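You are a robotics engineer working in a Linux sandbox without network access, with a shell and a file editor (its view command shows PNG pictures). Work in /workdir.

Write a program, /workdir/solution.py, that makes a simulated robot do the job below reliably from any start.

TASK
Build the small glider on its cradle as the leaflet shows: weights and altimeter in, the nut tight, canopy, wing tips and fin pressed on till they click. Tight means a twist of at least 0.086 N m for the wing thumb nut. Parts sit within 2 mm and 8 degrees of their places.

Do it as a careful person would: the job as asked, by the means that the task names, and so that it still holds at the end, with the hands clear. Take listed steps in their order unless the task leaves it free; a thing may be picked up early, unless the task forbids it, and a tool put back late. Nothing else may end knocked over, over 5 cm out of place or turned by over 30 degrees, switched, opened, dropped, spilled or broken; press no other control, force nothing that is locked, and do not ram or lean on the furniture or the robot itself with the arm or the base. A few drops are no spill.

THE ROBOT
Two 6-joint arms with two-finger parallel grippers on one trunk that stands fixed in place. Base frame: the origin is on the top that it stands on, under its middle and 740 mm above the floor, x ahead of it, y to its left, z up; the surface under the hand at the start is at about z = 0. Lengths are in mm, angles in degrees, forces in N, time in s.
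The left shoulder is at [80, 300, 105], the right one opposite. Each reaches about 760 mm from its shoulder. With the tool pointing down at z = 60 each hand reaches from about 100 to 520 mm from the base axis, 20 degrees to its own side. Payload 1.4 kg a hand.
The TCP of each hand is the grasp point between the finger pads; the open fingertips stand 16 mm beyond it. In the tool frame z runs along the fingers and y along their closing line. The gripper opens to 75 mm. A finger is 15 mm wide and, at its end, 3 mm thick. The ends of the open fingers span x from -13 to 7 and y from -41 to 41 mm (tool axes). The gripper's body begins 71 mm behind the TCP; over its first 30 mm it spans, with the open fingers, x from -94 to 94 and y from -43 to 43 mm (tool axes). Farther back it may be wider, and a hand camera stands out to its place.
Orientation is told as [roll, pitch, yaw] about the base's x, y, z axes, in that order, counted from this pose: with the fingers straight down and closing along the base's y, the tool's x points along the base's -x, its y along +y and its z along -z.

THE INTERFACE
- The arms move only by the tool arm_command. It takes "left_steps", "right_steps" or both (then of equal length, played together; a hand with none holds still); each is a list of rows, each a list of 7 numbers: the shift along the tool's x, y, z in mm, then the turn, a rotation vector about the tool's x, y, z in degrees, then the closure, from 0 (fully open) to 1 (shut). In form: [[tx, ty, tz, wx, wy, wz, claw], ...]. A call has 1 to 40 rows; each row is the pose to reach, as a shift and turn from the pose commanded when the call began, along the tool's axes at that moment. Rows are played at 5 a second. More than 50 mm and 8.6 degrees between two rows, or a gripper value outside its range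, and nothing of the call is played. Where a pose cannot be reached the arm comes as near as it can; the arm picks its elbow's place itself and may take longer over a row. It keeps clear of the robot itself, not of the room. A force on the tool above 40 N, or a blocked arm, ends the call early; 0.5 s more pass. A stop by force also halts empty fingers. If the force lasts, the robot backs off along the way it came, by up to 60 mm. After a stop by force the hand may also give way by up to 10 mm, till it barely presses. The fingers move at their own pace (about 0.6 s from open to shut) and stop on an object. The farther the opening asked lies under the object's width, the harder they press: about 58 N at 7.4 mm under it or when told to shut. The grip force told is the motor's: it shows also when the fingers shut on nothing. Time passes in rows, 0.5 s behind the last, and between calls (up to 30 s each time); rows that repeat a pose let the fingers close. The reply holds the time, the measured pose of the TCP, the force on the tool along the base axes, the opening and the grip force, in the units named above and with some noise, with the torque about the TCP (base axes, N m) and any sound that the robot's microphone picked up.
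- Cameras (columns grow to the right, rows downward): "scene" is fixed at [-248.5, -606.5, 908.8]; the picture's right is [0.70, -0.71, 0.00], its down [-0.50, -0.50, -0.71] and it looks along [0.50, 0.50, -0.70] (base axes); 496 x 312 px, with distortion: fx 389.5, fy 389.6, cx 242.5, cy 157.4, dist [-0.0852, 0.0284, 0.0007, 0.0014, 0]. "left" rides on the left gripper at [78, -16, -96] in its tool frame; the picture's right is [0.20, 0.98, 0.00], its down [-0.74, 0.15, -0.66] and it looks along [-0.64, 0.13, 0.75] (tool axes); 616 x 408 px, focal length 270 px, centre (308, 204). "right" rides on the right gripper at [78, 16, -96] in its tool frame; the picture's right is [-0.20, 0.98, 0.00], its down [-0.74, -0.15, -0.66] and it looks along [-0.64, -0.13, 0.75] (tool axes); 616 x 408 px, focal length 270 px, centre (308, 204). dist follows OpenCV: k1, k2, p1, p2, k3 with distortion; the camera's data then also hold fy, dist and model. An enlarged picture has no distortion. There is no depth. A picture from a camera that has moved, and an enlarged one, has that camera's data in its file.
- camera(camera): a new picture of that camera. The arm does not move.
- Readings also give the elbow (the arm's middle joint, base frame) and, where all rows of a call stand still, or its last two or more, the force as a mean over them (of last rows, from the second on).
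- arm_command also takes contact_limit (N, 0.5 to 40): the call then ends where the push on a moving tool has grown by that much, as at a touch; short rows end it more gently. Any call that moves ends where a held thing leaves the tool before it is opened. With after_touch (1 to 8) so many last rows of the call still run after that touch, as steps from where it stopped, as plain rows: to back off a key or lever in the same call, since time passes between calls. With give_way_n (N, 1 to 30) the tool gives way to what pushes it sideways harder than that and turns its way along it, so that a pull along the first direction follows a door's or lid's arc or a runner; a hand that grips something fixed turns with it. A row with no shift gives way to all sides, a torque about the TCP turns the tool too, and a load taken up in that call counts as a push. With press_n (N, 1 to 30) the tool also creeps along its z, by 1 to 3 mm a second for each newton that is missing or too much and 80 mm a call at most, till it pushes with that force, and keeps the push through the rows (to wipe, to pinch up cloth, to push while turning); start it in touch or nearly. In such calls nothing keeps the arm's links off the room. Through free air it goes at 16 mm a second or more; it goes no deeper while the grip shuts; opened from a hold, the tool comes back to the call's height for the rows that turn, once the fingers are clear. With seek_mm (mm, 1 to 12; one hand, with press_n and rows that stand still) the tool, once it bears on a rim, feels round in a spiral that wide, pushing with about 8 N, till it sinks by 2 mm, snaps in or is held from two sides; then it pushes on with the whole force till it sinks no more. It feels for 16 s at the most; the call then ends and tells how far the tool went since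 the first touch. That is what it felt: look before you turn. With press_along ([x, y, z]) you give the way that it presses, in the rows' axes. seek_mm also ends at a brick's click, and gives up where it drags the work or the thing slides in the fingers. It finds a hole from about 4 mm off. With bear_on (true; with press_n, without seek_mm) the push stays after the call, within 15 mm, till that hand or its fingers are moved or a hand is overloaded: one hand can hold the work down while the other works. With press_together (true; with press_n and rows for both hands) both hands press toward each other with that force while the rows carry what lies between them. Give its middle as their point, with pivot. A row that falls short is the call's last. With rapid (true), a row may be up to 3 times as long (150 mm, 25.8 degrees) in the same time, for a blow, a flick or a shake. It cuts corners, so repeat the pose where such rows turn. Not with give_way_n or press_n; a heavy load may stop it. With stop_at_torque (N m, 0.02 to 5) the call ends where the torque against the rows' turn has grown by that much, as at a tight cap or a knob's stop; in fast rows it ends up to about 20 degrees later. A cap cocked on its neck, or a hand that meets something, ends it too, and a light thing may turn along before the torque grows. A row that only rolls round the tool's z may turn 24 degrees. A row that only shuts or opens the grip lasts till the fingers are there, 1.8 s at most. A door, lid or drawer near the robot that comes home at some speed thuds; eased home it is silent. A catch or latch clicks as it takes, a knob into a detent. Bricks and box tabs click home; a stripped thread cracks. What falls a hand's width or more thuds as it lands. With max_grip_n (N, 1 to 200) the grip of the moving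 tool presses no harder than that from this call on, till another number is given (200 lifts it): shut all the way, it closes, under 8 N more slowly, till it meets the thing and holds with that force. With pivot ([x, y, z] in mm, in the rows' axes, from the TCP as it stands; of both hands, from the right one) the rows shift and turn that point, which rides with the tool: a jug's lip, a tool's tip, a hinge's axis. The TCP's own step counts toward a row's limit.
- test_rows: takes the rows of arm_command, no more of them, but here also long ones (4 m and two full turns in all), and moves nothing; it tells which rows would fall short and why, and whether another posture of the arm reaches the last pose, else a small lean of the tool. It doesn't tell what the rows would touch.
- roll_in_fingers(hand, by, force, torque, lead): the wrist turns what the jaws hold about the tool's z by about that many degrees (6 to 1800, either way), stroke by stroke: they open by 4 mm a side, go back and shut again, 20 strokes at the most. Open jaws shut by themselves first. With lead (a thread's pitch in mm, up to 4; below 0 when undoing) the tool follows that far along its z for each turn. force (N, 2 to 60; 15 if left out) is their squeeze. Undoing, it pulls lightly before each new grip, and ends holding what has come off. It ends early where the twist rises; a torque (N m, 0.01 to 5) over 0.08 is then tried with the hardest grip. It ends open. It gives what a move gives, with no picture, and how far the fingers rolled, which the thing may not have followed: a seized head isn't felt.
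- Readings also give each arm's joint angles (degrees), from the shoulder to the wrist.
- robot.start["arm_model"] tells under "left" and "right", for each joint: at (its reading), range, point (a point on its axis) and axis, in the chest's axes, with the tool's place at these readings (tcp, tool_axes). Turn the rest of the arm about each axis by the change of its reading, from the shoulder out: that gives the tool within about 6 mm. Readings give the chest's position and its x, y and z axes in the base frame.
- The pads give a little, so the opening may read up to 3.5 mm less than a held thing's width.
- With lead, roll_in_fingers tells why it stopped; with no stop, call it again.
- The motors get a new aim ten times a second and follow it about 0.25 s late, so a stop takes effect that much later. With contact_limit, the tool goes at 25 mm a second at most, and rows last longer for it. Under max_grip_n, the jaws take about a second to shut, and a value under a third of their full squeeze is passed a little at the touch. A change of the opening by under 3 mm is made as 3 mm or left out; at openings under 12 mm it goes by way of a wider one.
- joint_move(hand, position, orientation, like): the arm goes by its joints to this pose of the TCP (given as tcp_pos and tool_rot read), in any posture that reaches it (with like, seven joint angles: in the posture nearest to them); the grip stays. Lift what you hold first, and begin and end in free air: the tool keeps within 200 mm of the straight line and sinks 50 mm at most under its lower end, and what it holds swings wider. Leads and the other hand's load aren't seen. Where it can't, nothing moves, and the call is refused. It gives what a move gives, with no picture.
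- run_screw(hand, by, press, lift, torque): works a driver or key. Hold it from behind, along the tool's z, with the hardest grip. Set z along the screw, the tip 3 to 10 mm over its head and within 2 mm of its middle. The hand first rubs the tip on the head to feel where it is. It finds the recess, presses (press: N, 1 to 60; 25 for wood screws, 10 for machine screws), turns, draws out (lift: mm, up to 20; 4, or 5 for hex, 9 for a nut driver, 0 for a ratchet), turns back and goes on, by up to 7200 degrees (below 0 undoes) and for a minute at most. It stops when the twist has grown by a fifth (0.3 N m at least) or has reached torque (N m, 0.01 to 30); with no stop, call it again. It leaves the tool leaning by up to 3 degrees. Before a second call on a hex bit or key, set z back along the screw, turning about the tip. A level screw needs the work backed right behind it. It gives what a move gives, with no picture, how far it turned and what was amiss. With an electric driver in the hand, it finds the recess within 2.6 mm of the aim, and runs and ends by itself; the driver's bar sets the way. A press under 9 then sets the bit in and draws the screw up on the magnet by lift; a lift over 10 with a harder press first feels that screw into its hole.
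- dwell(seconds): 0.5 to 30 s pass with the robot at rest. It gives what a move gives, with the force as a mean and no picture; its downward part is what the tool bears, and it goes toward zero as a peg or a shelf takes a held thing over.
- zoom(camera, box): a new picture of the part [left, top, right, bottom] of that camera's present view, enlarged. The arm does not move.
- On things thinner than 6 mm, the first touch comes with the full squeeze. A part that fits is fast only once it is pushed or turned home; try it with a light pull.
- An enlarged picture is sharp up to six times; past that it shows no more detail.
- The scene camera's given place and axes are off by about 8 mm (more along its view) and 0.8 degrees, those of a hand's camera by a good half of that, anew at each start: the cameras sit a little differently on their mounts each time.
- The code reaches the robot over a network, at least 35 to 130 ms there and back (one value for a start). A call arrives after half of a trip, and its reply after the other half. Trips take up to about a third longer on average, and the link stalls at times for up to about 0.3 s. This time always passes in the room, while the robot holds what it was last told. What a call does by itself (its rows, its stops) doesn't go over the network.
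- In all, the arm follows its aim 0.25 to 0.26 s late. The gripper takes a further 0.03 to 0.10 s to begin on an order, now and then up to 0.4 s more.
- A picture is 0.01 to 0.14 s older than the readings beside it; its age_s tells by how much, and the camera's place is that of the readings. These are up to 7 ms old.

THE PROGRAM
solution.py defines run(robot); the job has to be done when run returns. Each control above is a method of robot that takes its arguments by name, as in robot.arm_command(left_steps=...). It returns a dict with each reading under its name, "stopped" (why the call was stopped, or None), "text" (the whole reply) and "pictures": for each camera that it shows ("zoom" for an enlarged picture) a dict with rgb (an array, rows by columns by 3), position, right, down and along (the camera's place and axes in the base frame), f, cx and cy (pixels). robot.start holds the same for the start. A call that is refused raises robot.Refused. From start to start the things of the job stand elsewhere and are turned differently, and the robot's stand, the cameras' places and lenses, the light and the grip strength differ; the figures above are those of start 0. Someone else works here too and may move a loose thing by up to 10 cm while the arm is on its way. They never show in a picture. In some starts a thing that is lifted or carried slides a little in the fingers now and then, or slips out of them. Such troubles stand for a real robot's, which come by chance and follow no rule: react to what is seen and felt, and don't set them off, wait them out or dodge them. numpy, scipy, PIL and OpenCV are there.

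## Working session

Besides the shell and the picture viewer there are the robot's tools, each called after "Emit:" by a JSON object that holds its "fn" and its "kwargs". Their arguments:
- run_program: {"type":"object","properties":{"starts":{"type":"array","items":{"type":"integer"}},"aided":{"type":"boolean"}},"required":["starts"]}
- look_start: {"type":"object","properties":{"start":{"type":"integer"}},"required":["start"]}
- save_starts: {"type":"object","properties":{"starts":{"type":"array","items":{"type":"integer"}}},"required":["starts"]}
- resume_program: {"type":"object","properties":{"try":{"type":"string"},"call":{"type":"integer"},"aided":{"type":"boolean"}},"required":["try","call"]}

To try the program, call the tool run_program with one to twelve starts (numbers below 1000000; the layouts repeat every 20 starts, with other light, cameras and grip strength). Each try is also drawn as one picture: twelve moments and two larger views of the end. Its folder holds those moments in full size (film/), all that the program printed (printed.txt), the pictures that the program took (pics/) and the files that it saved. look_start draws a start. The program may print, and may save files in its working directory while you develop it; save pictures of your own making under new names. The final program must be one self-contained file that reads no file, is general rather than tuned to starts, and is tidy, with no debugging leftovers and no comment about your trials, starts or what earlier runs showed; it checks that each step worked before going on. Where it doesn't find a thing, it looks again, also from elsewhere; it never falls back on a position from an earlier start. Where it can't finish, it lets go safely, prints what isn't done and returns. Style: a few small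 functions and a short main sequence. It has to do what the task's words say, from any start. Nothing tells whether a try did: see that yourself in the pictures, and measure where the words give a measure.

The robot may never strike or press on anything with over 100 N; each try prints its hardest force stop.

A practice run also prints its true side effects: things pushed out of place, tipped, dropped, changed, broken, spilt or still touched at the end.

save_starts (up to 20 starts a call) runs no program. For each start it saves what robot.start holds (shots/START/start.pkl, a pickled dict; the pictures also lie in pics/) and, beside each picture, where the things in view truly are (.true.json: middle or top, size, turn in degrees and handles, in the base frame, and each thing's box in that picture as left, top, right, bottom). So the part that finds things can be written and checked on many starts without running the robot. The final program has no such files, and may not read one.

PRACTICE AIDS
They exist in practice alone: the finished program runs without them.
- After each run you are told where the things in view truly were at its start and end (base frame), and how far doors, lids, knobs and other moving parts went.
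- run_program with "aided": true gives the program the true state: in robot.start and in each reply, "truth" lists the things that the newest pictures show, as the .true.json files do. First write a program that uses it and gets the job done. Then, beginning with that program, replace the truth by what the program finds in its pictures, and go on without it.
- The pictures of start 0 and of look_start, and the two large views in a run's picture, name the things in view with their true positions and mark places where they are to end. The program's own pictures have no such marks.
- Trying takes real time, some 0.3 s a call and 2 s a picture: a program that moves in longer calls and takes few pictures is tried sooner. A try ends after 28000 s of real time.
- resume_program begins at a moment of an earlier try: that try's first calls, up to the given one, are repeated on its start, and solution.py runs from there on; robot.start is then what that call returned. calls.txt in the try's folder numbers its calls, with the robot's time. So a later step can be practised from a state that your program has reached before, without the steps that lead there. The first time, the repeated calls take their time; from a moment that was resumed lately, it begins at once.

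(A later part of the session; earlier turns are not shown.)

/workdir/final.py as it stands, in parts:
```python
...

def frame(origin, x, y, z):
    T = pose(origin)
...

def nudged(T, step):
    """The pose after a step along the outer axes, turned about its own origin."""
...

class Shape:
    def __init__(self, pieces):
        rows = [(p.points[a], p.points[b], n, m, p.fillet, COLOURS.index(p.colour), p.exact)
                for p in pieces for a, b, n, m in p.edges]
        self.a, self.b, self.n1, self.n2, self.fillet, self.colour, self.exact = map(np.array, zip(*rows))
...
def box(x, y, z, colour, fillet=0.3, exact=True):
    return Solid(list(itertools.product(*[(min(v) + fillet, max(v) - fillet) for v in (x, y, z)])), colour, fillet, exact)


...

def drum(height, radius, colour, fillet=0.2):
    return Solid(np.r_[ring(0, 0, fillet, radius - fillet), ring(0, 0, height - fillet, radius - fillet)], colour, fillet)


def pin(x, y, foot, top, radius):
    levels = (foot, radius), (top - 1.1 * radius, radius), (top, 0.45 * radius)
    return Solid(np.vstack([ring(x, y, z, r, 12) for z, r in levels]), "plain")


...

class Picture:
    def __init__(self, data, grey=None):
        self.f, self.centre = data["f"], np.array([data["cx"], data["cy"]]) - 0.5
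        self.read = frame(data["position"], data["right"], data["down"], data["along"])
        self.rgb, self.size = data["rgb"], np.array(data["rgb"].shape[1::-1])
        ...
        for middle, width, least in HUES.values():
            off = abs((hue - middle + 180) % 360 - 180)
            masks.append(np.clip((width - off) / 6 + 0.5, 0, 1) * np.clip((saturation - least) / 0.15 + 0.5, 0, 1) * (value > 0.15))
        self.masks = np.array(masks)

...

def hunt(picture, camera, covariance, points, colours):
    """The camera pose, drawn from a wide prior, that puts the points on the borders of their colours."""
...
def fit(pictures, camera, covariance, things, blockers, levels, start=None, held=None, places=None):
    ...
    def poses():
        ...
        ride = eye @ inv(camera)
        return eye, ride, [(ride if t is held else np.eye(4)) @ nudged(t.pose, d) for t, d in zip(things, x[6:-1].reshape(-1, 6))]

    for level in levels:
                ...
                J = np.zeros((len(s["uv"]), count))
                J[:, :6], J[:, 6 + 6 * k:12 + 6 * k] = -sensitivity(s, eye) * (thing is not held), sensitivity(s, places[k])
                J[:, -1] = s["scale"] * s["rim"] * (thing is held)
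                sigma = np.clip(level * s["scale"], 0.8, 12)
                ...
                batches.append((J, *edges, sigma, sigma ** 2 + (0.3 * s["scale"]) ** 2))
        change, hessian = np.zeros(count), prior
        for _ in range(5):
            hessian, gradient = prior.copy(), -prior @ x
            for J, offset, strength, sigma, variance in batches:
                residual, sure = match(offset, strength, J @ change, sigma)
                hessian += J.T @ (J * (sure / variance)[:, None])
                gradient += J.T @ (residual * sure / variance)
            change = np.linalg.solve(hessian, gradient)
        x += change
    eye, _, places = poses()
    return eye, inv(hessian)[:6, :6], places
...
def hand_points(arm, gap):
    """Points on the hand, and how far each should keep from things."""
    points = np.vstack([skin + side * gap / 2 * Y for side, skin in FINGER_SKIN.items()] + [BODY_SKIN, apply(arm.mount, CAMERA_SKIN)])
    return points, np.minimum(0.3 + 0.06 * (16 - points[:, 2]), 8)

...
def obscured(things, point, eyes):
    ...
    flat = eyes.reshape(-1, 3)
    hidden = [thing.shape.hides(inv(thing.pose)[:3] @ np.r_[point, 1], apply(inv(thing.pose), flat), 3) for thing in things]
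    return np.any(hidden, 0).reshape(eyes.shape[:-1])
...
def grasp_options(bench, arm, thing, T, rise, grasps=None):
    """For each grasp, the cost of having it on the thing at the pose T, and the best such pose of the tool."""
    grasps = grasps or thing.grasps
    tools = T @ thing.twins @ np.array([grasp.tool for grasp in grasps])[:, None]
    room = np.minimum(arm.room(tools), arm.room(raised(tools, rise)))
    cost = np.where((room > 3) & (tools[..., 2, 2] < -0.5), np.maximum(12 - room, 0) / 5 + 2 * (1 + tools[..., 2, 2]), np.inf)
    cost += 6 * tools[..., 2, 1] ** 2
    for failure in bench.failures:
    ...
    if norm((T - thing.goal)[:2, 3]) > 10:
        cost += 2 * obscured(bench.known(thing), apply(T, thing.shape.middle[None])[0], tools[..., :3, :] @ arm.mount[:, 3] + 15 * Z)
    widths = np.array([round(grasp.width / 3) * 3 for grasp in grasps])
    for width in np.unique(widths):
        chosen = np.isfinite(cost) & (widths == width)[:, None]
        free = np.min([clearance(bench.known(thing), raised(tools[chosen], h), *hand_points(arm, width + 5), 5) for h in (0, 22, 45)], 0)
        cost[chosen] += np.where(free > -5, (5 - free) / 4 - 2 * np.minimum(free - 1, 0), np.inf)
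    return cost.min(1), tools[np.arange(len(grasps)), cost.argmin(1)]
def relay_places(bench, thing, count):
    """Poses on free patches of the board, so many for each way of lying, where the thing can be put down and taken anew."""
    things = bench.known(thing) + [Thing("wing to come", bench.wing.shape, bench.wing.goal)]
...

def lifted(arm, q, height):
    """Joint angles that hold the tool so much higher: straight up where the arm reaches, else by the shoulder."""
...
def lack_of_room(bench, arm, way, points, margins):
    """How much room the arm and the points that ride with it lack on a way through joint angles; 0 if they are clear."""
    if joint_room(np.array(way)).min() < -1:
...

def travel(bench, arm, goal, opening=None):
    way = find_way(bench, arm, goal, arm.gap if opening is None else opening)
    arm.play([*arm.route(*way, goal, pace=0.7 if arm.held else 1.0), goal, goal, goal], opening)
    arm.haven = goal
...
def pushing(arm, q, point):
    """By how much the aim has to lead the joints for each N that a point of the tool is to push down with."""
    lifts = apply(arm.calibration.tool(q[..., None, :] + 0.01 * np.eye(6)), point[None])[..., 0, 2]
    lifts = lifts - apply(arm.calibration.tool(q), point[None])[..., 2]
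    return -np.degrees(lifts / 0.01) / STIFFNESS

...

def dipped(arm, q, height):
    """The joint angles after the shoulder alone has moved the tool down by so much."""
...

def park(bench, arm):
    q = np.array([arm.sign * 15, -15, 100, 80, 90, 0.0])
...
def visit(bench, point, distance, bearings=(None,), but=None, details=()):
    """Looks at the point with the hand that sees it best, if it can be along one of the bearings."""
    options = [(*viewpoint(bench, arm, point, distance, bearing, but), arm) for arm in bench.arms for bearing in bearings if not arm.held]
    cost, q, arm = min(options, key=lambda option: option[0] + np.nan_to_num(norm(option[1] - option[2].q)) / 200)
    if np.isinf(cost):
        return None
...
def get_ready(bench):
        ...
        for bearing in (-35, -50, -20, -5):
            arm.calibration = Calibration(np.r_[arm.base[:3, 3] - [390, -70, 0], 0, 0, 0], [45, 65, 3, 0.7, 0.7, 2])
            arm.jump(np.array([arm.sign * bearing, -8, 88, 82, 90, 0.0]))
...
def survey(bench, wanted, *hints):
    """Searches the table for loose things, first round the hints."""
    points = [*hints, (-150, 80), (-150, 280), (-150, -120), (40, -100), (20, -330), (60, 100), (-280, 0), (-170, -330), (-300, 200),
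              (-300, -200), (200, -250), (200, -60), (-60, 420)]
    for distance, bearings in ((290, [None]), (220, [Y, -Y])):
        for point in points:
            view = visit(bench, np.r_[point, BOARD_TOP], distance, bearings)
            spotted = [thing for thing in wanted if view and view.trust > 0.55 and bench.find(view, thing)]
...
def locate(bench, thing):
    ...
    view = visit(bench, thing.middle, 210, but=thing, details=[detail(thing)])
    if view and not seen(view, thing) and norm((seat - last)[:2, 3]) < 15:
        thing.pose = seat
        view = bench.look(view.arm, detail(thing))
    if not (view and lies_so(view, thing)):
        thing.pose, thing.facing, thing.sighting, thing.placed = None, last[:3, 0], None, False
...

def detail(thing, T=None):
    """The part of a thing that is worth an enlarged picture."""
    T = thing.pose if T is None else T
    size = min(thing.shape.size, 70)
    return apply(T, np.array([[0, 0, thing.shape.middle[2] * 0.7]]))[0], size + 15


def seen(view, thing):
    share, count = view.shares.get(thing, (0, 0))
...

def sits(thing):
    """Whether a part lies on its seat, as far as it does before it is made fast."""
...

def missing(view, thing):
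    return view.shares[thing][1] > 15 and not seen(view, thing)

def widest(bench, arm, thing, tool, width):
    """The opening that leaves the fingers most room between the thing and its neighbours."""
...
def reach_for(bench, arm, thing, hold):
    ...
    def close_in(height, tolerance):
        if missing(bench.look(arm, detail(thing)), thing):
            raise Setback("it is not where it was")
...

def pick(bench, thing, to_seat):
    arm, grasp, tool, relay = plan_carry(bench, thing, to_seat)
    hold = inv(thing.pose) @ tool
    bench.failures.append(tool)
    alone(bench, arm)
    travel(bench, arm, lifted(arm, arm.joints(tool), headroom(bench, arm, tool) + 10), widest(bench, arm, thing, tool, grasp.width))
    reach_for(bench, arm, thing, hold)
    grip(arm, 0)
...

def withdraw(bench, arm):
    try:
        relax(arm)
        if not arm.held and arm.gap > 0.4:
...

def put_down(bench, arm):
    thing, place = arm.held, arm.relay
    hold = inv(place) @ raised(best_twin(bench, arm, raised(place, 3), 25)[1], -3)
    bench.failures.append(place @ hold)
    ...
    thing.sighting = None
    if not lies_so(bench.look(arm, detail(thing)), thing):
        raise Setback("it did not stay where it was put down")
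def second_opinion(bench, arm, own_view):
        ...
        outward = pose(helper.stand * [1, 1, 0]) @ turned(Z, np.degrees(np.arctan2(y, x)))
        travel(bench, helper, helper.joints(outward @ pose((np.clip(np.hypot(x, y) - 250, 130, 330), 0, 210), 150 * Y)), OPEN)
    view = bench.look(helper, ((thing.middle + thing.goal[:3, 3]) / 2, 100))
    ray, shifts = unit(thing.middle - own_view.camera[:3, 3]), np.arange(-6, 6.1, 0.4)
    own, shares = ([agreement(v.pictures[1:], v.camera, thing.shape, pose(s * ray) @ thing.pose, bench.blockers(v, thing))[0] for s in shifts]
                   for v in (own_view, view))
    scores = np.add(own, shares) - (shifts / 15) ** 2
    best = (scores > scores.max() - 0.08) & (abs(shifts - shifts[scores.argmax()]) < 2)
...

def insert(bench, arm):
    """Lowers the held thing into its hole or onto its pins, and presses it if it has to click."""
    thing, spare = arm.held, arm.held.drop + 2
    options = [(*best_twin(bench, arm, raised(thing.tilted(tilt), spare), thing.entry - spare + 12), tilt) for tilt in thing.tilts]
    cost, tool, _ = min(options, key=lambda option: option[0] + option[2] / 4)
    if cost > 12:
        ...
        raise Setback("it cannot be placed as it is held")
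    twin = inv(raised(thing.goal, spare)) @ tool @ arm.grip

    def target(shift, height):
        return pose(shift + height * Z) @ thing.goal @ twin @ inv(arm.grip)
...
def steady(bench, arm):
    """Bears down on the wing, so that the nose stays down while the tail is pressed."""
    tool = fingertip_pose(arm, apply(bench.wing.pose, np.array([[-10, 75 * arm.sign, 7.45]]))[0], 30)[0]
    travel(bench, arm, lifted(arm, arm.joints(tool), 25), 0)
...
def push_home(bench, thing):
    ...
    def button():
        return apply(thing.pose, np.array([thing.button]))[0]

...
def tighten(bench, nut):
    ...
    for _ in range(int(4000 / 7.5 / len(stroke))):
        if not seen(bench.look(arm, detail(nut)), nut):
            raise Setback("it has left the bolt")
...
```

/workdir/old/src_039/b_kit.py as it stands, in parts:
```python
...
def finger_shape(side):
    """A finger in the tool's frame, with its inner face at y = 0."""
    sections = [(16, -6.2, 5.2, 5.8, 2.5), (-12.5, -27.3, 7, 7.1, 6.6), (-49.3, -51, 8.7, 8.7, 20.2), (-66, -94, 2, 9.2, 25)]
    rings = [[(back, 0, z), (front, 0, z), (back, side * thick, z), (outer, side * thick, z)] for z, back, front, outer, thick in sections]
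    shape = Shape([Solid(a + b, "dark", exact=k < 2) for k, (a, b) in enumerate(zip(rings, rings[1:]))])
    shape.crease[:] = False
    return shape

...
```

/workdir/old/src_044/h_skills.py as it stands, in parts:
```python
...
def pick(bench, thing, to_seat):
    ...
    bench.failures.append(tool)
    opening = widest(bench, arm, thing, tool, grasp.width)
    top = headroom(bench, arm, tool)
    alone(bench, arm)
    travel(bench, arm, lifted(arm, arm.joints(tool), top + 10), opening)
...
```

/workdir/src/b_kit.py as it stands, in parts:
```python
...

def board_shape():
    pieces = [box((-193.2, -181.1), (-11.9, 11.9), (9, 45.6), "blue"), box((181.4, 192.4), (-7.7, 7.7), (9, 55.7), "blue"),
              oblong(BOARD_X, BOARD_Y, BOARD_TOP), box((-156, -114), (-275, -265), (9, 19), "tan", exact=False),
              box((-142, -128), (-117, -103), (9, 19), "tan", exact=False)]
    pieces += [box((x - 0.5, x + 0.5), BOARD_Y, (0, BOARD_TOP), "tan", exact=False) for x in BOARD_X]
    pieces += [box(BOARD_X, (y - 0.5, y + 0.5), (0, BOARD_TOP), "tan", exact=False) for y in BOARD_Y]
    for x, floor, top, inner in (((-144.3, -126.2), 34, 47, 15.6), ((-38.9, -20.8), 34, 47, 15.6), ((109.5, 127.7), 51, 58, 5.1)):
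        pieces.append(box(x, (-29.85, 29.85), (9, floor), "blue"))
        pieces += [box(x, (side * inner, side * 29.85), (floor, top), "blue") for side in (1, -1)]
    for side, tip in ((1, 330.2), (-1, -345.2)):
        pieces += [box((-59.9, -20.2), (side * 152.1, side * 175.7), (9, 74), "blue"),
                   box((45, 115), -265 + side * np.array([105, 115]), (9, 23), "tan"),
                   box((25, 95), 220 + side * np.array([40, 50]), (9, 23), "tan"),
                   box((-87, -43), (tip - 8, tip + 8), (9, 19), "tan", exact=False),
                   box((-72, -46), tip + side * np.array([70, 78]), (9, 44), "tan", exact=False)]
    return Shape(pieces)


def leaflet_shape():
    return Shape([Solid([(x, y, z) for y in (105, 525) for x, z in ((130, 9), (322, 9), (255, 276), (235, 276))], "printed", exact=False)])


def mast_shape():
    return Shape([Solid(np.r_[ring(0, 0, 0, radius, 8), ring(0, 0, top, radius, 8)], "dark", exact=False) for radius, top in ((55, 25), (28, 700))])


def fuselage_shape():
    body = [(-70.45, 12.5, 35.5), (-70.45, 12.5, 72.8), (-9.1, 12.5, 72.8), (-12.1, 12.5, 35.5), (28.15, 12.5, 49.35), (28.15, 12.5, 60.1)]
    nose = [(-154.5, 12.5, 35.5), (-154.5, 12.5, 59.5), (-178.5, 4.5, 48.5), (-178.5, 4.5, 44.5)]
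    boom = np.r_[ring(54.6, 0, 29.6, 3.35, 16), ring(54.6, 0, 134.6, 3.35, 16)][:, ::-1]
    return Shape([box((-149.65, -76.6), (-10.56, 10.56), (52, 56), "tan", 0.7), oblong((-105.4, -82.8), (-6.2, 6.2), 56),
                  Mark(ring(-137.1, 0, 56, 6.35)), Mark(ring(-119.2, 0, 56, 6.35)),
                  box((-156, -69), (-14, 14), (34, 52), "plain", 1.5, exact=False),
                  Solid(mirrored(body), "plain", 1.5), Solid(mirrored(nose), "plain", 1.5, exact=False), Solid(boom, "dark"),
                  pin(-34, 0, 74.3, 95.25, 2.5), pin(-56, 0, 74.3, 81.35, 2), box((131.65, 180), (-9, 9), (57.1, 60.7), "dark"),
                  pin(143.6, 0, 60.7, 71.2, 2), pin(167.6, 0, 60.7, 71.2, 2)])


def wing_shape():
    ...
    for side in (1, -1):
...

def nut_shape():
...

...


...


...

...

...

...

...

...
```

```bash
cd /workdir; cat > e.py <<'EOF'
from ed import *
sub('a_geom.py',
('''def nudged(''','''def at(T, point):
    return T[..., :3, :3] @ point + T[..., :3, 3]


def nudged('''),
('''def frame(origin''','''def as_pose(step):
    return pose(step[..., :3], step[..., 3:])


def frame(origin'''),
('''    return Solid(list(itertools.product(*[(min(v) + fillet, max(v) - fillet) for v in (x, y, z)])), colour, fillet, exact)
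''','''    spans = [(min(span) + fillet, max(span) - fillet) for span in (x, y, z)]
    return Solid(list(itertools.product(*spans)), colour, fillet, exact)
'''),
('''def drum(height, radius, colour, fillet=0.2):
    return Solid(np.r_[ring(0, 0, fillet, radius - fillet), ring(0, 0, height - fillet, radius - fillet)], colour, fillet)
''','''def lathed(levels, x=0, y=0, count=24):
    """Points round an upright axis, for pairs of a height and a radius."""
    return np.vstack([ring(x, y, z, radius, count) for z, radius in levels])


def drum(height, radius, colour, fillet=0.2):
    return Solid(lathed([(fillet, radius - fillet), (height - fillet, radius - fillet)]), colour, fillet)
'''),
('''    levels = (foot, radius), (top - 1.1 * radius, radius), (top, 0.45 * radius)
    return Solid(np.vstack([ring(x, y, z, r, 12) for z, r in levels]), "plain")
''','''    return Solid(lathed([(foot, radius), (top - 1.1 * radius, radius), (top, 0.45 * radius)], x, y, 12), "plain")
'''),
('''class Shape:
''','''class Shape:
    """A body made of solids and marks."""

'''))

cut('b_kit.py','def board_shape','def wing_shape','''def board_shape():
    """The rigging board with the cradle (blue) and the rests for the larger parts (tan)."""
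    pieces = [oblong(BOARD_X, BOARD_Y, BOARD_TOP),
              box((-193.2, -181.1), (-11.9, 11.9), (9, 45.6), "blue"),
              box((181.4, 192.4), (-7.7, 7.7), (9, 55.7), "blue"),
              box((-156, -114), (-275, -265), (9, 19), "tan", exact=False),
              box((-142, -128), (-117, -103), (9, 19), "tan", exact=False)]
    pieces += [box((x - 0.5, x + 0.5), BOARD_Y, (0, BOARD_TOP), "tan", exact=False) for x in BOARD_X]
    pieces += [box(BOARD_X, (y - 0.5, y + 0.5), (0, BOARD_TOP), "tan", exact=False) for y in BOARD_Y]
    saddles = ((-144.3, -126.2), 34, 47, 15.6), ((-38.9, -20.8), 34, 47, 15.6), ((109.5, 127.7), 51, 58, 5.1)
    for x, floor, top, inner in saddles:
        pieces.append(box(x, (-29.85, 29.85), (9, floor), "blue"))
        pieces += [box(x, (side * inner, side * 29.85), (floor, top), "blue") for side in (1, -1)]
    for side, tip in ((1, 330.2), (-1, -345.2)):
        pieces += [box((-59.9, -20.2), (side * 152.1, side * 175.7), (9, 74), "blue"),
                   box((45, 115), -265 + side * np.array([105, 115]), (9, 23), "tan"),
                   box((25, 95), 220 + side * np.array([40, 50]), (9, 23), "tan"),
                   box((-87, -43), (tip - 8, tip + 8), (9, 19), "tan", exact=False),
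                   box((-72, -46), tip + side * np.array([70, 78]), (9, 44), "tan", exact=False)]
    return Shape(pieces)


def leaflet_shape():
    profile = (130, 9), (322, 9), (255, 276), (235, 276)
    return Shape([Solid([(x, y, z) for y in (105, 525) for x, z in profile], "printed", exact=False)])


def mast_shape():
    return Shape([Solid(lathed([(0, radius), (top, radius)], count=8), "dark", exact=False)
                  for radius, top in ((55, 25), (28, 700))])


def fuselage_shape():
    body = [(-70.45, 35.5), (-70.45, 72.8), (-9.1, 72.8), (-12.1, 35.5), (28.15, 49.35), (28.15, 60.1)]
    nose = [(-154.5, 12.5, 35.5), (-154.5, 12.5, 59.5), (-178.5, 4.5, 48.5), (-178.5, 4.5, 44.5)]
    boom = lathed([(29.6, 3.35), (134.6, 3.35)], 54.6, 0, 16)[:, ::-1]
    return Shape([box((-149.65, -76.6), (-10.56, 10.56), (52, 56), "tan", 0.7),
                  oblong((-105.4, -82.8), (-6.2, 6.2), 56),
                  Mark(ring(-137.1, 0, 56, 6.35)), Mark(ring(-119.2, 0, 56, 6.35)),
                  box((-156, -69), (-14, 14), (34, 52), "plain", 1.5, exact=False),
                  Solid(mirrored([(x, 12.5, z) for x, z in body]), "plain", 1.5),
                  Solid(mirrored(nose), "plain", 1.5, exact=False), Solid(boom, "dark"),
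                  pin(-34, 0, 74.3, 95.25, 2.5), pin(-56, 0, 74.3, 81.35, 2),
                  box((131.65, 180), (-9, 9), (57.1, 60.7), "dark"),
                  pin(143.6, 0, 60.7, 71.2, 2), pin(167.6, 0, 60.7, 71.2, 2)])


''')
sub('b_kit.py',
('''    pieces = [box((-29, 29), (-16, 16), (0, 7.35), "plain"), Mark(ring(-16, 0, 7.35, 2.38)), Mark(ring(6, 0, 7.35, 2.87))]
''','''    pieces = [box((-29, 29), (-16, 16), (0, 7.35), "plain"),
              Mark(ring(-16, 0, 7.35, 2.38)), Mark(ring(6, 0, 7.35, 2.87))]
'''),
('''    wheel = np.vstack([ring(0, 0, z, radius) for z, radius in ((5, 11.15), (11.6, 11.15), (12.1, 10.55))])
''','''    wheel = lathed([(5, 11.15), (11.6, 11.15), (12.1, 10.55)])
'''),
('''    return Shape([Solid(np.vstack([ring(0, 0, z, r) for z, r in ((0, 4.9), (1, 5.9), (25, 5.9), (26, 4.9))]), "brass")])
''','''    return Shape([Solid(lathed([(0, 4.9), (1, 5.9), (25, 5.9), (26, 4.9)]), "brass")])
'''),
('''    sections = (16, -6.2, 5.2, 5.8, 2.5), (-12.5, -27.3, 7, 7.1, 6.6), (-49.3, -51, 8.7, 8.7, 20.2), (-66, -94, 2, 9.2, 25)
    rings = [[(back, 0, z), (front, 0, z), (back, side * thick, z), (outer, side * thick, z)] for z, back, front, outer, thick in sections]
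''','''    sections = [(16, -6.2, 5.2, 5.8, 2.5), (-12.5, -27.3, 7, 7.1, 6.6),
                (-49.3, -51, 8.7, 8.7, 20.2), (-66, -94, 2, 9.2, 25)]
    rings = [[(back, 0, z), (front, 0, z), (back, side * thick, z), (outer, side * thick, z)]
             for z, back, front, outer, thick in sections]
'''),
('''    return Solid([(x, side * y, z) for z, back, front, thick in sections for x in (back, front) for y in (0, thick)], "dark")
''','''    points = [(x, side * y, z) for z, back, front, thick in sections for x in (back, front) for y in (0, thick)]
    return Solid(points, "dark")
'''),
('''apply(T, self.shape.middle[None])[0]''','''at(T, self.shape.middle)'''),
('''apply(self.pose, self.shape.middle[None])[0]''','''at(self.pose, self.shape.middle)'''),
('''class Thing:
    name''','''class Thing:
    """A fixture or a part of the glider: what it looks like, how it is handled, and what is known of it."""
    name'''),
('''LYING = np''','''# How unsure the pose of a thing is in each state, as a step.
LYING = np'''))
cut('b_kit.py','def make_kit','','''def make_kit():
    """The fixtures, and the parts in the leaflet's order. A part with a rest on the board is looked for there first."""
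    fuselage = Thing("fuselage", fuselage_shape(), pose(), MOUNTED)
    board = Thing("board", board_shape(), pose(), STILL, leeway=1.2)
    leaflet = Thing("leaflet", leaflet_shape(), pose(), STILL)
    upright, on_side, on_end = pose(), turned(X, 90), turned(Y, 90)

    def part(name, colour, shape, grasps, seat, entry, home=None, **more):
        more = dict(carrier=fuselage, rests=(upright,), twins=upright[None]) | more
        return Thing(name, shape, home and pose(home), LYING, colour, grasps, seat=pose(seat), entry=entry, **more)

    def by_the_ends(approach, cost):
        return pinches(13 * Z + 2.5 * approach, Z, 26, 0, cost=cost, approach=approach)

    def weight(name, x):
        return part(name, "brass", weight_shape(), pinches(15 * Z, Y, 12, 90, depths=(4, 1.5)) + by_the_ends(X, 1),
                    (x, 0, 40), 16, rests=(upright, on_end), twins=twins(26, 24), drop=5)

    def tip(colour, side, y):
        return part(colour + " wing tip", colour, tip_shape(colour, side), pinches(3.7 * Z, X, 56, 25),
                    (0, side * 168.1, 4.2), 7.2, (-65.1, y, 19.1),
                    carrier=wing, rests=[turned(X, -side * 22.1)], button=(0, 0, 8.45))

    grasps = pinches(15 * Z, Y, 12, 90) + pinches(15 * Z, X, 22, 90, cost=1) + by_the_ends(Y, 2) + by_the_ends(X, 2)
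    altimeter = part("altimeter", "red", Shape([box((-11, 11), (-6, 6), (0, 26), "red", 1.2)]), grasps,
                     (-94.1, 0, 40), 16, rests=(upright, on_side, on_end), twins=twins(26, 2), drop=5)
    grasps = [grasp for x in (0, -18, 18) for grasp in pinches(6 * Z + x * X, Y, 27.5, cost=abs(x) / 9)]
    canopy = part("canopy", "teal", canopy_shape(), grasps, (-113.1, 0, 52), 22, aside=-2, button=(0, 0, 20))
    wing = part("wing", "yellow", wing_shape(), pinches(1.2 * Z, X, 58, 30),
                (-40, 0, 74.3), 21, (80, -265, 23), drop=1.5)
    washer = part("washer", "dark", washer_shape(), pinches(0.2 * Z, Y, 22, 30),
                  (-34, 0, 81.65), 13.6, (-135.1, -110, 19.05), twins=twins(5.05, 24), drop=2)
    nut = part("nut", "orange", nut_shape(), pinches(3 * Z, Y, 24, 45),
               (-34, 0, 86.7), 8.5, twins=twins(13, 72, False), drop=4, proud=4.8)
    tailplane = part("tailplane", "yellow", tailplane_shape(), pinches(0.3 * Z, X, 48, 45, depths=(1,)),
                     (155.6, 0, 60.7), 10.5, (60, 220, 23), drop=3.5, deeper=2, tilts=(0, 3, 6, 9), overhangs=True)
    grasps = pinches(18 * Z, Y, 2.9, 50) + pinches(2 * X + 36 * Z, Y, 2.9, 50, cost=1)
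    grasps += [grasp for way in (Y, -Y) for grasp in pinches(6.5 * Z + 4.5 * way, X, 48, 50, cost=4, approach=way)]
    fin = part("fin", "orange", fin_shape(), grasps, (155.6, 0, 63.3), 7.9, (-135.1, -269.9, 19),
               rests=turned(X, np.array([0, 94.9, -94.9])), button=(9, 0, 67.7), overhangs=True)
    parts = [weight("front weight", -137.1), weight("rear weight", -119.2), altimeter, canopy, wing, washer, nut,
             tip("green", 1, 330.2), tip("red", -1, -345.2), tailplane, fin]
    return [board, leaflet, fuselage], parts


''')
sub('b_kit.py',('def nut_shape','''def washer_shape():
    return Shape([drum(5.05, 11.05, "dark"), Mark(ring(0, 0, 5.05, 2.85))])


def nut_shape'''))

sub('c_pic.py',
('''class Picture:
''','''class Picture:
    """A camera's picture, with a mask for each of the colours."""

'''),
('''            off = abs((hue - middle + 180) % 360 - 180)
            masks.append(np.clip((width - off) / 6 + 0.5, 0, 1) * np.clip((saturation - least) / 0.15 + 0.5, 0, 1) * (value > 0.15))
''','''            near = np.clip((width - abs((hue - middle + 180) % 360 - 180)) / 6 + 0.5, 0, 1)
            masks.append(near * np.clip((saturation - least) / 0.15 + 0.5, 0, 1) * (value > 0.15))
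'''),
('''        return eye, ride, [(ride if t is held else np.eye(4)) @ nudged(t.pose, d) for t, d in zip(things, x[6:-1].reshape(-1, 6))]
''','''        moved = [nudged(thing.pose, step) for thing, step in zip(things, x[6:-1].reshape(-1, 6))]
        return eye, ride, [ride @ T if thing is held else T for thing, T in zip(things, moved)]
'''),
('''                J[:, :6], J[:, 6 + 6 * k:12 + 6 * k] = -sensitivity(s, eye) * (thing is not held), sensitivity(s, places[k])
''','''                J[:, :6] = -sensitivity(s, eye) * (thing is not held)
                J[:, 6 + 6 * k:12 + 6 * k] = sensitivity(s, places[k])
'''),
('''        change, hessian = np.zeros(count), prior
        for _ in range(5):
            hessian, gradient = prior.copy(), -prior @ x
            for J, offset, strength, sigma, variance in batches:
                residual, sure = match(offset, strength, J @ change, sigma)
                hessian += J.T @ (J * (sure / variance)[:, None])
                gradient += J.T @ (residual * sure / variance)
            change = np.linalg.solve(hessian, gradient)
        x += change
''','''        change, hessian = best_change(batches, prior, x)
        x += change
'''),
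('''def hunt(''','''def best_change(batches, prior, x):
    """The change of the unknowns x that brings the samples onto their edges, and its inverse covariance."""
    change, hessian = np.zeros(len(x)), prior
    for _ in range(5):
        hessian, gradient = prior.copy(), -prior @ x
        for J, offset, strength, sigma, variance in batches:
            residual, sure = match(offset, strength, J @ change, sigma)
            hessian += J.T @ (J * (sure / variance)[:, None])
            gradient += J.T @ (residual * sure / variance)
        change = np.linalg.solve(hessian, gradient)
    return change, hessian


def hunt('''))

sub('d_arm.py',
('''def as_pose(step):
    return pose(step[..., :3], step[..., 3:])


''',''),
('''        return as_pose(x[..., self.STAND]) @ forward(q + self.bending(q, x)) @ as_pose(x[..., self.FLANGE] + x[..., self.LOCAL])
''','''        flange = as_pose(x[..., self.FLANGE] + x[..., self.LOCAL])
        return as_pose(x[..., self.STAND]) @ forward(q + self.bending(q, x)) @ flange
'''),
('''    def bending(cls, q, x):
''','''    def bending(cls, q, x):
        """By how much the true joint angles differ from the readings."""
'''),
('''class Arm:
''','''class Arm:
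    """One arm: its readings, its commands and what it holds."""

'''),
('''        self.ideal = self.anchor = self.grip = None  # its pose in the tool's frame: as planned, since it last slid, as last seen
        self.origin''','''        self.ideal = None  # the held thing's pose in the tool's frame, as planned
        self.anchor = self.grip = None  # that pose since it last slid, and as last seen
        self.origin'''),
('''        """How far the arm stays from its joints' stops and from itself at a pose of the tool; not on the other's ground."""''',
 '''        """How far the arm stays from its stops and from itself at a pose of the tool; not on the other's ground."""'''),
('''        gaps = off_line(camera, -105 * Z, 0 * Z) - 90, off_line(camera, shoulder, elbow) - 55, off_line(body, shoulder, elbow) - 136
''','''        gaps = [off_line(camera, -105 * Z, 0 * Z) - 90, off_line(camera, shoulder, elbow) - 55,
                off_line(body, shoulder, elbow) - 136]
'''),
('''        way = np.r_[0, np.cumsum(np.maximum(norm(steps[:, :3], axis=1) / 40, norm(steps[:, 3:], axis=1) / 7.5) + 1e-6)] / pace
        speeds = np.minimum(np.minimum(ramp := np.arange(1, int(way[-1]) + 4), ramp[::-1]) / 2.5, 1)
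''','''        rows = np.maximum(norm(steps[:, :3], axis=1) / 40, norm(steps[:, 3:], axis=1) / 7.5)
        way = np.r_[0, np.cumsum(rows + 1e-6)] / pace
        ramp = np.arange(1, int(way[-1]) + 4)
        speeds = np.minimum(np.minimum(ramp, ramp[::-1]) / 2.5, 1)
'''),
('''    def fingers(self, tool, margin):
''','''    def fingers(self, tool, margin):
        """The shapes of the hand with their poses, as blockers of a view."""
'''))

sub('e_see.py',
('''    hand: list  # the parts of the hands, which hide things
''','''    hand: list  # the parts of the hands, which hide things
    shares: dict = None  # for each thing, how much of its outline was where it should be, and of how many samples
    trust: float = 0.0  # the same for the whole scene

    def rate(self, places, fixtures):
        """Judges the poses that were fitted to the pictures."""
        self.shares = {}
        for thing, T in places.items():
            others = [(other.shape, U, 0.0) for other, U in places.items() if other is not thing]
            self.shares[thing] = agreement(self.pictures, self.camera, thing.shape, T, self.hand + others)
        share, count = np.transpose([found for thing, found in self.shares.items()
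                                     if thing in fixtures or (found[0] > 0.3 and thing is not self.arm.held)])
        self.trust = share @ count / (count.sum() + 10)

    @property
    def sound(self):
        return self.trust > 0.55

    def shows(self, thing):
        share, count = self.shares.get(thing, (0, 0))
        return share > 0.5 and count > 15

    def lacks(self, thing):
        """Whether its place is in sight, and it is not there."""
        return self.shares[thing][1] > 15 and not self.shows(thing)

    def confirms(self, thing):
        """Whether it is seen; and clearly so, if it could also lie another way up."""
        return self.shows(thing) and (self.shares[thing][0] > 0.7 or len(thing.rests) == 1 or thing.middle[2] > 45)
'''),
('''    return a in (b, "printed") or (a in HUES and b in HUES and abs(HUES[a][0] - HUES[b][0]) < HUES[a][1] + HUES[b][1] + 2)
''','''    """Whether the first colour can be taken for the second."""
    if a in HUES and b in HUES:
        return abs(HUES[a][0] - HUES[b][0]) < HUES[a][1] + HUES[b][1] + 2
    return a in (b, "printed")
'''),
('''        seen = inv(camera)[:3] @ np.r_[point, 1]
''','''        seen = at(inv(camera), point)
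'''),
('''        box = np.r_[middle - half, middle + half].astype(int).tolist()
        return Picture(self.robot.zoom(camera=arm.side, box=box)''','''        window = np.r_[middle - half, middle + half].astype(int).tolist()
        return Picture(self.robot.zoom(camera=arm.side, box=window)'''))
cut('e_see.py','    def look(','    def after_slide','''    def look(self, arm, *details):
        """Takes a picture, and one more of each detail (point, width); corrects the arm's and the things' poses."""
        arm.take_in(self.robot.dwell(seconds=0.5))
        pictures, other = [self.photo(arm)], self.other(arm)
        camera, covariance = arm.calibration.predict(arm.q, arm.mount)
        other_hand = other.fingers(other.tool, 2.5) if other.calibration else []
        things = self.known(other.held)
        scene = camera, covariance, things, arm.fingers(arm.tool, 2.5) + other_hand
        if arm.held:
            arm.square(arm.held, arm.anchor)
        doubt = np.sqrt(np.diag(covariance) @ spread(1, 3 ** 2) / 3)
        eye = hunt(pictures[0], camera, covariance, *self.landmarks(camera, arm)) if doubt > 5 else camera
        levels = [level for level in (5, 3) if level < 2 * doubt] + [1.6, 0.8]
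        eye, posterior, places = fit(pictures, *scene, levels, eye, arm.held)
        pictures += [self.zoom(arm, pictures[0], eye, *detail) for detail in details]
        if details:
            eye, posterior, places = fit(pictures, *scene, (1.0, 0.5, 0.25), eye, arm.held, places)
        view = View(arm, pictures, eye, arm.fingers(eye @ inv(arm.mount), 2.5) + other_hand)
        self.learn(view, posterior, dict(zip(things, places)))
        return view

    def learn(self, view, covariance, places):
        """Takes over those of the fitted poses that the pictures bear out."""
        arm = view.arm
        if arm.held:
            places[arm.held] = self.after_slide(view, arm.held, places[arm.held])
        view.rate(places, self.fixtures)
        if view.sound:
            arm.calibration.correct(arm.q, arm.mount, view.camera, covariance)
        for thing in filter(view.shows, places):
            if thing is arm.held:
                arm.grip = arm.mount @ inv(view.camera) @ places[thing]
                thing.pose = arm.tool @ arm.grip
                if norm(step_between(arm.anchor, arm.grip) * spread(1, 0.5)) > 1.5:
                    arm.anchor = arm.grip
            elif view.sound:
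                thing.pose, thing.found = places[thing], True

''')
sub('e_see.py',
('''        starts = [hunt(picture, arm.mount, covariance, points, np.full(len(points), COLOURS.index("dark"))) for picture in pictures]
        mounts = [fit(pictures, arm.mount, covariance, fingers, [], (1.5, 1, 0.5, 0.3, 0.3), start)[0] for start in starts]
        arm.mount = max(mounts, key=lambda mount: sum(agreement(pictures, mount, t.shape, t.pose, [])[0] for t in fingers))
''','''        colours, levels = np.full(len(points), COLOURS.index("dark")), (1.5, 1, 0.5, 0.3, 0.3)
        starts = [hunt(picture, arm.mount, covariance, points, colours) for picture in pictures]
        mounts = [fit(pictures, arm.mount, covariance, fingers, [], levels, start)[0] for start in starts]
        shares = [sum(agreement(pictures, mount, t.shape, t.pose, [])[0] for t in fingers) for mount in mounts]
        arm.mount = mounts[np.argmax(shares)]
'''),
('''            confusing |= picture.silhouette([s for s in shape.solids if margin or alike(s.colour, thing.colour)], inv(view.camera) @ T)
''','''            similar = [solid for solid in shape.solids if margin or alike(solid.colour, thing.colour)]
            confusing |= picture.silhouette(similar, inv(view.camera) @ T)
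'''),
('''            if area > 15 and 40 < depth < 550 and 0.15 < share < 2.5 and -450 < place[0] < 330 and -500 < place[1] < 600:
''','''            on_table = -450 < place[0] < 330 and -500 < place[1] < 600
            if on_table and area > 15 and 40 < depth < 550 and 0.15 < share < 2.5:
'''),
('''apply(T, thing.shape.middle[None])[0]''','''at(T, thing.shape.middle)'''),
('''apply(U, thing.shape.middle[None])[0, 2]''','''at(U, thing.shape.middle)[2]'''),
('''inv(view.camera)[:3] @ np.r_[middle, 1]''','''at(inv(view.camera), middle)'''),
('''    def on_floor(view, picture, uv, height):
''','''    def on_floor(view, picture, uv, height):
        """The point so high over the board or the table that the pixel shows."""
'''),
('''        """Fits a guessed pose to the picture. Tells its rank, how well it fits, how much of it is in view, and the pose."""''',
 '''        """Fits a guessed pose to the picture. Tells its rank, how well it fits, how much is in view, and the pose."""'''),
('''                scored += [self.judge(sighting, thing, U, PERCHED) for T in guesses for U in self.perched(view, thing, T)]
''','''                guesses = [U for T in guesses for U in self.perched(view, thing, T)]
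                scored += [self.judge(sighting, thing, T, PERCHED) for T in guesses]
'''))

sub('f_plan.py',
('''    points = np.vstack([skin + side * gap / 2 * Y for side, skin in FINGER_SKIN.items()] + [BODY_SKIN, apply(arm.mount, CAMERA_SKIN)])
''','''    fingers = [skin + side * gap / 2 * Y for side, skin in FINGER_SKIN.items()]
    points = np.vstack([*fingers, BODY_SKIN, apply(arm.mount, CAMERA_SKIN)])
'''),
('''inv(thing.pose)[:3] @ np.r_[point, 1]''','''at(inv(thing.pose), point)'''),
('''    cost = np.where((room > 3) & (tools[..., 2, 2] < -0.5), np.maximum(12 - room, 0) / 5 + 2 * (1 + tools[..., 2, 2]), np.inf)
''','''    down = -tools[..., 2, 2]
    cost = np.where((room > 3) & (down > 0.5), np.maximum(12 - room, 0) / 5 + 2 * (1 - down), np.inf)
'''),
('''    grasps = grasps or thing.grasps
''','''    grasps, others = grasps or thing.grasps, bench.known(thing)
'''),
('''obscured(bench.known(thing), apply(T, thing.shape.middle[None])[0], tools[..., :3, :] @ arm.mount[:, 3] + 15 * Z)''','''obscured(others, at(T, thing.shape.middle), at(tools, arm.mount[:3, 3]) + 15 * Z)'''),
('''        chosen = np.isfinite(cost) & (widths == width)[:, None]
        free = np.min([clearance(bench.known(thing), raised(tools[chosen], h), *hand_points(arm, width + 5), 5) for h in (0, 22, 45)], 0)
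''','''        chosen, hand = np.isfinite(cost) & (widths == width)[:, None], hand_points(arm, width + 5)
        free = np.min([clearance(others, raised(tools[chosen], height), *hand, 5) for height in (0, 22, 45)], 0)
'''),
('''"""Poses on free patches of the board, so many for each way of lying, where the thing can be put down and taken anew."""''','''"""Poses on free patches of the board, so many for each way of lying, to put the thing down and take it anew."""'''),
('''"""How much room the arm and the points that ride with it lack on a way through joint angles; 0 if they are clear."""''','''"""How much room the arm and the points that ride with it lack on a way through joint angles."""'''),
('''def travel(bench, arm, goal, opening=None):
''','''def travel(bench, arm, goal, opening=None):
    """Goes through free air to the joint angles."""
'''))
sub('d_arm.py',('''T[..., :3, :] @ self.mount[:, 3], T[..., :3, :] @ [-44, 0, -90, 1]''','''at(T, self.mount[:3, 3]), at(T, [-44, 0, -90])'''))

sub('g_move.py',
('''    lifts = apply(arm.calibration.tool(q[..., None, :] + 0.01 * np.eye(6)), point[None])[..., 0, 2]
    lifts = lifts - apply(arm.calibration.tool(q), point[None])[..., 2]
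''','''    lifts = at(arm.calibration.tool(q[..., None, :] + 0.01 * np.eye(6)), point)[..., 2]
    lifts = lifts - at(arm.calibration.tool(q), point)[..., 2:]
'''))

cut('h_skills.py','def seen(','def sits(','')
cut('h_skills.py','def missing(','def widest(','')
sub('h_skills.py',
('''    options = [(*viewpoint(bench, arm, point, distance, bearing, but), arm) for arm in bench.arms for bearing in bearings if not arm.held]
''','''    options = [(*viewpoint(bench, arm, point, distance, bearing, but), arm)
               for arm in bench.arms for bearing in bearings if not arm.held]
'''),
('''def park(''','''BOARD_GUESS, BOARD_DOUBT = (390, -70, 0), (45, 65, 3, 0.7, 0.7, 2)  # where the search for the board begins
SEARCH_POINTS = [(-150, 80), (-150, 280), (-150, -120), (40, -100), (20, -330), (60, 100), (-280, 0), (-170, -330),
                 (-300, 200), (-300, -200), (200, -250), (200, -60), (-60, 420)]


def park('''),
('''[390, -70, 0], 0, 0, 0], [45, 65, 3, 0.7, 0.7, 2])''','''BOARD_GUESS, 0, 0, 0], BOARD_DOUBT)'''),
('''    points = [*hints, (-150, 80), (-150, 280), (-150, -120), (40, -100), (20, -330), (60, 100), (-280, 0), (-170, -330), (-300, 200),
              (-300, -200), (200, -250), (200, -60), (-60, 420)]
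''',''),
('''for point in points:
            view = visit''','''for point in [*hints, *SEARCH_POINTS]:
            view = visit'''),
('.trust > 0.55','.sound'),
('not seen(view, thing)','not view.shows(thing)'),
('lies_so(view, thing)','view.confirms(thing)'),
('seen(view, thing)','view.shows(thing)'),
('missing(bench.look(arm, detail(thing)), thing)','bench.look(arm, detail(thing)).lacks(thing)'),
('lies_so(bench.look(arm, detail(thing)), thing)','bench.look(arm, detail(thing)).confirms(thing)'),
('seen(bench.look(arm, detail(nut)), nut)','bench.look(arm, detail(nut)).shows(nut)'),
('''def detail(thing, T=None):
    """The part of a thing that is worth an enlarged picture."""
    T = thing.pose if T is None else T
    size = min(thing.shape.size, 70)
    return apply(T, np.array([[0, 0, thing.shape.middle[2] * 0.7]]))[0], size + 15
''','''def detail(thing):
    """The part of a thing that is worth an enlarged picture."""
    return at(thing.pose, thing.shape.middle[2] * 0.7 * Z), min(thing.shape.size, 70) + 15
'''),
('''def pick(bench, thing, to_seat):
''','''def pick(bench, thing, to_seat):
    """Takes the thing with a grasp that suits its way on, checks the grip and lifts it."""
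'''),
('''    travel(bench, arm, lifted(arm, arm.joints(tool), headroom(bench, arm, tool) + 10), widest(bench, arm, thing, tool, grasp.width))
''','''    opening = widest(bench, arm, thing, tool, grasp.width)
    travel(bench, arm, lifted(arm.joints(tool), headroom(bench, arm, tool) + 10), opening)
'''),
('''def withdraw(bench, arm):
''','''def withdraw(bench, arm):
    """Takes the hand up and away from what it touches."""
'''),
('''def put_down(bench, arm):
''','''def put_down(bench, arm):
    """Sets the held thing on the board, to be taken anew."""
'''),
('''        travel(bench, helper, helper.joints(outward @ pose((np.clip(np.hypot(x, y) - 250, 130, 330), 0, 210), 150 * Y)), OPEN)
''','''        reach = np.clip(np.hypot(x, y) - 250, 130, 330)
        travel(bench, helper, helper.joints(outward @ pose((reach, 0, 210), 150 * Y)), OPEN)
'''),
('''    own, shares = ([agreement(v.pictures[1:], v.camera, thing.shape, pose(s * ray) @ thing.pose, bench.blockers(v, thing))[0] for s in shifts]
                   for v in (own_view, view))
''','''    poses = pose(np.outer(shifts, ray)) @ thing.pose
    own, shares = ([agreement(v.pictures[1:], v.camera, thing.shape, T, bench.blockers(v, thing))[0] for T in poses]
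                   for v in (own_view, view))
'''),
('''def insert(bench, arm):
    """Lowers the held thing into its hole or onto its pins, and presses it if it has to click."""
    thing, spare = arm.held, arm.held.drop + 2
    options = [(*best_twin(bench, arm, raised(thing.tilted(tilt), spare), thing.entry - spare + 12), tilt) for tilt in thing.tilts]
''','''def way_of_seating(bench, arm):
    """The held thing's pose on its way in, as the arm can best manage it, in the frame of its seat."""
    thing, spare = arm.held, arm.held.drop + 2
    options = [(*best_twin(bench, arm, raised(thing.tilted(tilt), spare), thing.entry - spare + 12), tilt)
               for tilt in thing.tilts]
'''),
('''    twin = inv(raised(thing.goal, spare)) @ tool @ arm.grip

''','''    return inv(raised(thing.goal, spare)) @ tool @ arm.grip


def insert(bench, arm):
    """Lowers the held thing into its hole or onto its pins, and presses it if it has to click."""
    thing, twin = arm.held, way_of_seating(bench, arm)

'''),
('''apply(bench.wing.pose, np.array([[-10, 75 * arm.sign, 7.45]]))[0]''','''at(bench.wing.pose, (-10, 75 * arm.sign, 7.45))'''),
('''apply(thing.pose, np.array([thing.button]))[0]''','''at(thing.pose, thing.button)'''))
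sub('i_main.py',('not seen(bench.look(arm, detail(thing)), thing)','not bench.look(arm, detail(thing)).shows(thing)'),
('''    for step in range(40):''','''    for _ in range(40):'''),("(bench.parts.index(thing), step, ''","(bench.parts.index(thing), _, ''"),
('''def run(robot):
''','''def run(robot):
'''))
import glob
for f in glob.glob('/workdir/src/*.py'):
    s=open(f).read(); open(f,'w').write(s.replace('lifted(arm, ','lifted(').replace('dipped(arm, ','dipped('))
EOF
python e.py; python build.py; awk 'length>120{print FNR": "$0}' final.py
cat > cmp.sh <<'EOF'
(timeout 560 python reg.py final.py 047_start35 /tmp/new35.txt > /tmp/new35.out 2>&1 &  timeout 560 python reg.py final.py 046_start27 /tmp/new27.txt > /tmp/new27.out 2>&1; wait); cat /tmp/new35.out /tmp/new27.out | cut -c1-200; for n in 35 27; do diff /tmp/ref$n.txt /tmp/new$n.txt | grep -c '^<'; done
EOF
bash cmp.sh
```

```text
96 s
107 s
309
359
```

```bash
cd /workdir; diff /tmp/ref35.txt /tmp/new35.txt | cut -c1-260 | head -20; python - <<'EOF'
import re,numpy as np,ast
for n in (35,27):
    A=open(f'/tmp/ref{n}.txt').read().split('runs/'); B=open(f'/tmp/new{n}.txt').read().split('runs/')
    for a,b in zip(A,B):
        la,lb=a.splitlines(),b.splitlines(); worst=0; first=None
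        for i,(x,y) in enumerate(zip(la,lb)):
            u,v=[np.array(re.findall(r'-?\d+\.?\d*',s),float) for s in (x,y)]
            d=abs(u-v).max() if len(u)==len(v) and len(u) else (0 if x==y else 99)
            if d>0 and first is None: first=i
            worst=max(worst,d)
        if worst: print(la[0][:30],len(la),len(lb),first,round(worst,2))
EOF
```

```text
13c13
< 13 arm_command {'right_steps': [[-1.36, 10.11, 1.13, -0.68, 0.08, -2.61, 0.0], [-2.63, 30.77, 3.04, -2.03, 0.25, -7.85, 0.0], [-1.39, 57.16, 4.76, -3.69, 0.45, -14.39, 0.0], [3.08, 83.79, 5.7, -5.32, 0.64, -20.95, 0.0], [10.85, 110.23, 5.85, -6.94, 0.81, -27
---
> 13 arm_command {'right_steps': [[-1.35, 10.11, 1.14, -0.68, 0.08, -2.62, 0.0], [-2.6, 30.76, 3.06, -2.03, 0.24, -7.85, 0.0], [-1.35, 57.14, 4.79, -3.69, 0.44, -14.4, 0.0], [3.14, 83.75, 5.75, -5.33, 0.62, -20.95, 0.0], [10.92, 110.17, 5.91, -6.95, 0.8, -27.5
21c21
< 21 arm_command {'right_steps': [[-10.96, 6.3, 3.99, -0.31, -0.04, -1.17, 0.0], [-31.67, 20.17, 13.05, -0.91, -0.1, -3.47, 0.0], [-55.07, 39.66, 26.14, -1.64, -0.18, -6.26, 0.0], [-75.51, 61.17, 40.92, -2.35, -0.26, -8.97, 0.0], [-92.86, 84.34, 57.08, -3.05, 
---
> 21 arm_command {'right_steps': [[-10.98, 6.29, 3.99, -0.31, -0.04, -1.17, 0.0], [-31.71, 20.16, 13.03, -0.91, -0.11, -3.47, 0.0], [-55.14, 39.64, 26.12, -1.64, -0.19, -6.26, 0.0], [-75.61, 61.15, 40.88, -2.35, -0.26, -8.96, 0.0], [-92.99, 84.32, 57.04, -3.05
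25c25
< 25 arm_command {'right_steps': [[9.52, -9.41, -4.88, 0.32, 0.02, 1.29, 0.0], [30.3, -26.85, -13.57, 0.96, 0.06, 3.89, 0.0], [59.18, -45.79, -22.2, 1.77, 0.12, 7.17, 0.0], [90.73, -61.21, -28.04, 2.59, 0.18, 10.49, 0.0], [117.42, -70.88, -30.47, 3.25, 0.23, 1
---
> 25 arm_command {'right_steps': [[9.53, -9.41, -4.87, 0.32, 0.02, 1.29, 0.0], [30.31, -26.85, -13.56, 0.96, 0.07, 3.88, 0.0], [59.19, -45.78, -22.19, 1.77, 0.14, 7.16, 0.0], [90.73, -61.2, -28.04, 2.59, 0.2, 10.48, 0.0], [117.41, -70.86, -30.5, 3.24, 0.26, 13
29,30c29,30
< 29 arm_command {'right_steps': [[0.97, -12.96, -3.66, 0.61, -0.07, 2.64, 0.0], [4.88, -38.25, -11.37, 1.83, -0.21, 7.92, 0.0], [13.28, -68.32, -21.72, 3.38, -0.38, 14.52, 0.0], [25.26, -96.19, -32.79, 4.96, -0.56, 21.11, 0.0], [40.45, -121.39, -44.46, 6.56, 
< 30 arm_command {'left_steps': [[-5.91, -7.97, 5.1, 0.93, -0.49, 2.61, 0.0], [-16.58, -25.27, 15.15, 2.82, -1.47, 7.83, 0.0], [-27.51, -49.24, 27.37, 5.23, -2.68, 14.33, 0.0], [-35.5, -75.49, 39.11, 7.7, -3.88, 20.81, 0.0], [-40.28, -103.65, 50.27, 10.23, -5.
---
> 29 arm_command {'right_steps': [[0.98, -12.95, -3.66, 0.61, -0.07, 2.64, 0.0], [4.89, -38.24, -11.39, 1.83, -0.21, 7.92, 0.0], [13.29, -68.3, -21.76, 3.39, -0.38, 14.52, 0.0], [25.28, -96.15, -32.84, 4.97, -0.56, 21.11, 0.0], [40.47, -121.34, -44.52, 6.57, -
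> 30 arm_command {'left_steps': [[-5.9, -7.97, 5.11, 0.93, -0.49, 2.61, 0.0], [-16.55, -25.27, 15.18, 2.81, -1.48, 7.83, 0.0], [-27.46, -49.25, 27.42, 5.22, -2.69, 14.33, 0.0], [-35.42, -75.5, 39.17, 7.68, -3.9, 20.82, 0.0], [-40.17, -103.66, 50.33, 10.21, -5.
34c34
< 34 arm_command {'left_steps': [[-12.32, -3.52, 3.62, -0.03, 0.08, 0.03, 0.0], [-36.09, -12.15, 11.95, -0.1, 0.2, 0.1, 0.0], [-63.86, -25.83, 24.16, -0.19, 0.27, 0.18, 0.0], [-89.05, -42.57, 38.04, -0.28, 0.25, 0.25, 0.0], [-111.29, -62.12, 53.21, -0.36, 0.16
1 arm_command {'left_steps': [ 112 112 12 99
047_start35/cp_p0_1.pkl 29 29 5 0.02
047_start35/cp_p0_3.pkl 20 20 6 0.21
047_start35/cp_p1_0.pkl 29 29 6 0.02
047_start35/cp_p1_2.pkl 19 19 5 1.0
047_start35/cp_p2_0.pkl 21 21 5 0.01
047_start35/cp_p2_2.pkl 20 20 5 1.0
047_start35/cp_p3_0.pkl 35 35 5 0.12
047_start35/cp_p3_2.pkl 12 12 5 0.14
047_start35/cp_p6_0x.pkl 13 13 6 0.01
047_start35/cp_p6_1x.pkl 33 33 6 1.0
047_start35/cp_p4_1.pkl 34 34 5 1.0
047_start35/cp_p4_3.pkl 18 18 6 1.0
047_start35/cp_p5_0.pkl 22 22 4 1.0
047_start35/cp_p5_2.pkl 22 22 7 0.15
047_start35/cp_p6_0.pkl 27 27 5 1.0
047_start35/cp_p6_1.pkl 72 72 4 1.0
047_start35/cp_p6_2.pkl 20 20 6 1.0
047_start35/cp_p7_0.pkl 33 33 5 99
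047_start35/cp_p7_2.pkl 20 20 6 0.02
047_start35/cp_p8_0.pkl 34 34 4 1.0
047_start35/cp_p8_2.pkl 23 23 6 0.11
047_start35/cp_p9_0.pkl 41 41 5 0.58
047_start35/cp_p9_2.pkl 17 17 6 0.03
047_start35/cp_p10_0.pkl 46 46 6 0.46
1 arm_command {'left_steps': [ 111 111 12 372.19
046_start27/cp_p0_0.pkl 29 29 5 1.0
046_start27/cp_p0_2.pkl 17 17 6 1.0
046_start27/cp_p1_0.pkl 21 21 6 0.05
046_start27/cp_p1_2.pkl 19 19 6 0.08
046_start27/cp_p2_0.pkl 32 32 7 0.09
046_start27/cp_p2_2.pkl 17 17 5 0.02
046_start27/cp_p3_0.pkl 72 72 6 1.0
046_start27/cp_p3_2.pkl 20 20 6 0.06
046_start27/cp_p4_0.pkl 48 48 5 1.0
046_start27/cp_p4_2.pkl 18 18 5 0.04
046_start27/cp_p5_0.pkl 31 31 6 0.11
046_start27/cp_p5_2.pkl 17 17 5 0.07
046_start27/cp_p6_0.pkl 28 28 7 1.0
046_start27/cp_p6_1.pkl 72 72 4 0.05
046_start27/cp_p6_2.pkl 19 19 6 1.0
046_start27/cp_p7_0.pkl 28 28 5 0.05
046_start27/cp_p7_2.pkl 19 19 6 0.04
046_start27/cp_p8_0.pkl 39 39 4 1.0
046_start27/cp_p8_2.pkl 20 20 6 0.06
046_start27/cp_p9_0.pkl 72 72 5 99
046_start27/cp_p9_2.pkl 19 19 6 0.03
046_start27/cp_p10_0.pkl 15 15 5 0.05
046_start27/cp_p10_1.pkl 19 19 5 0.03
046_start27/cp_p10_2.pkl 47 50 5 99
```

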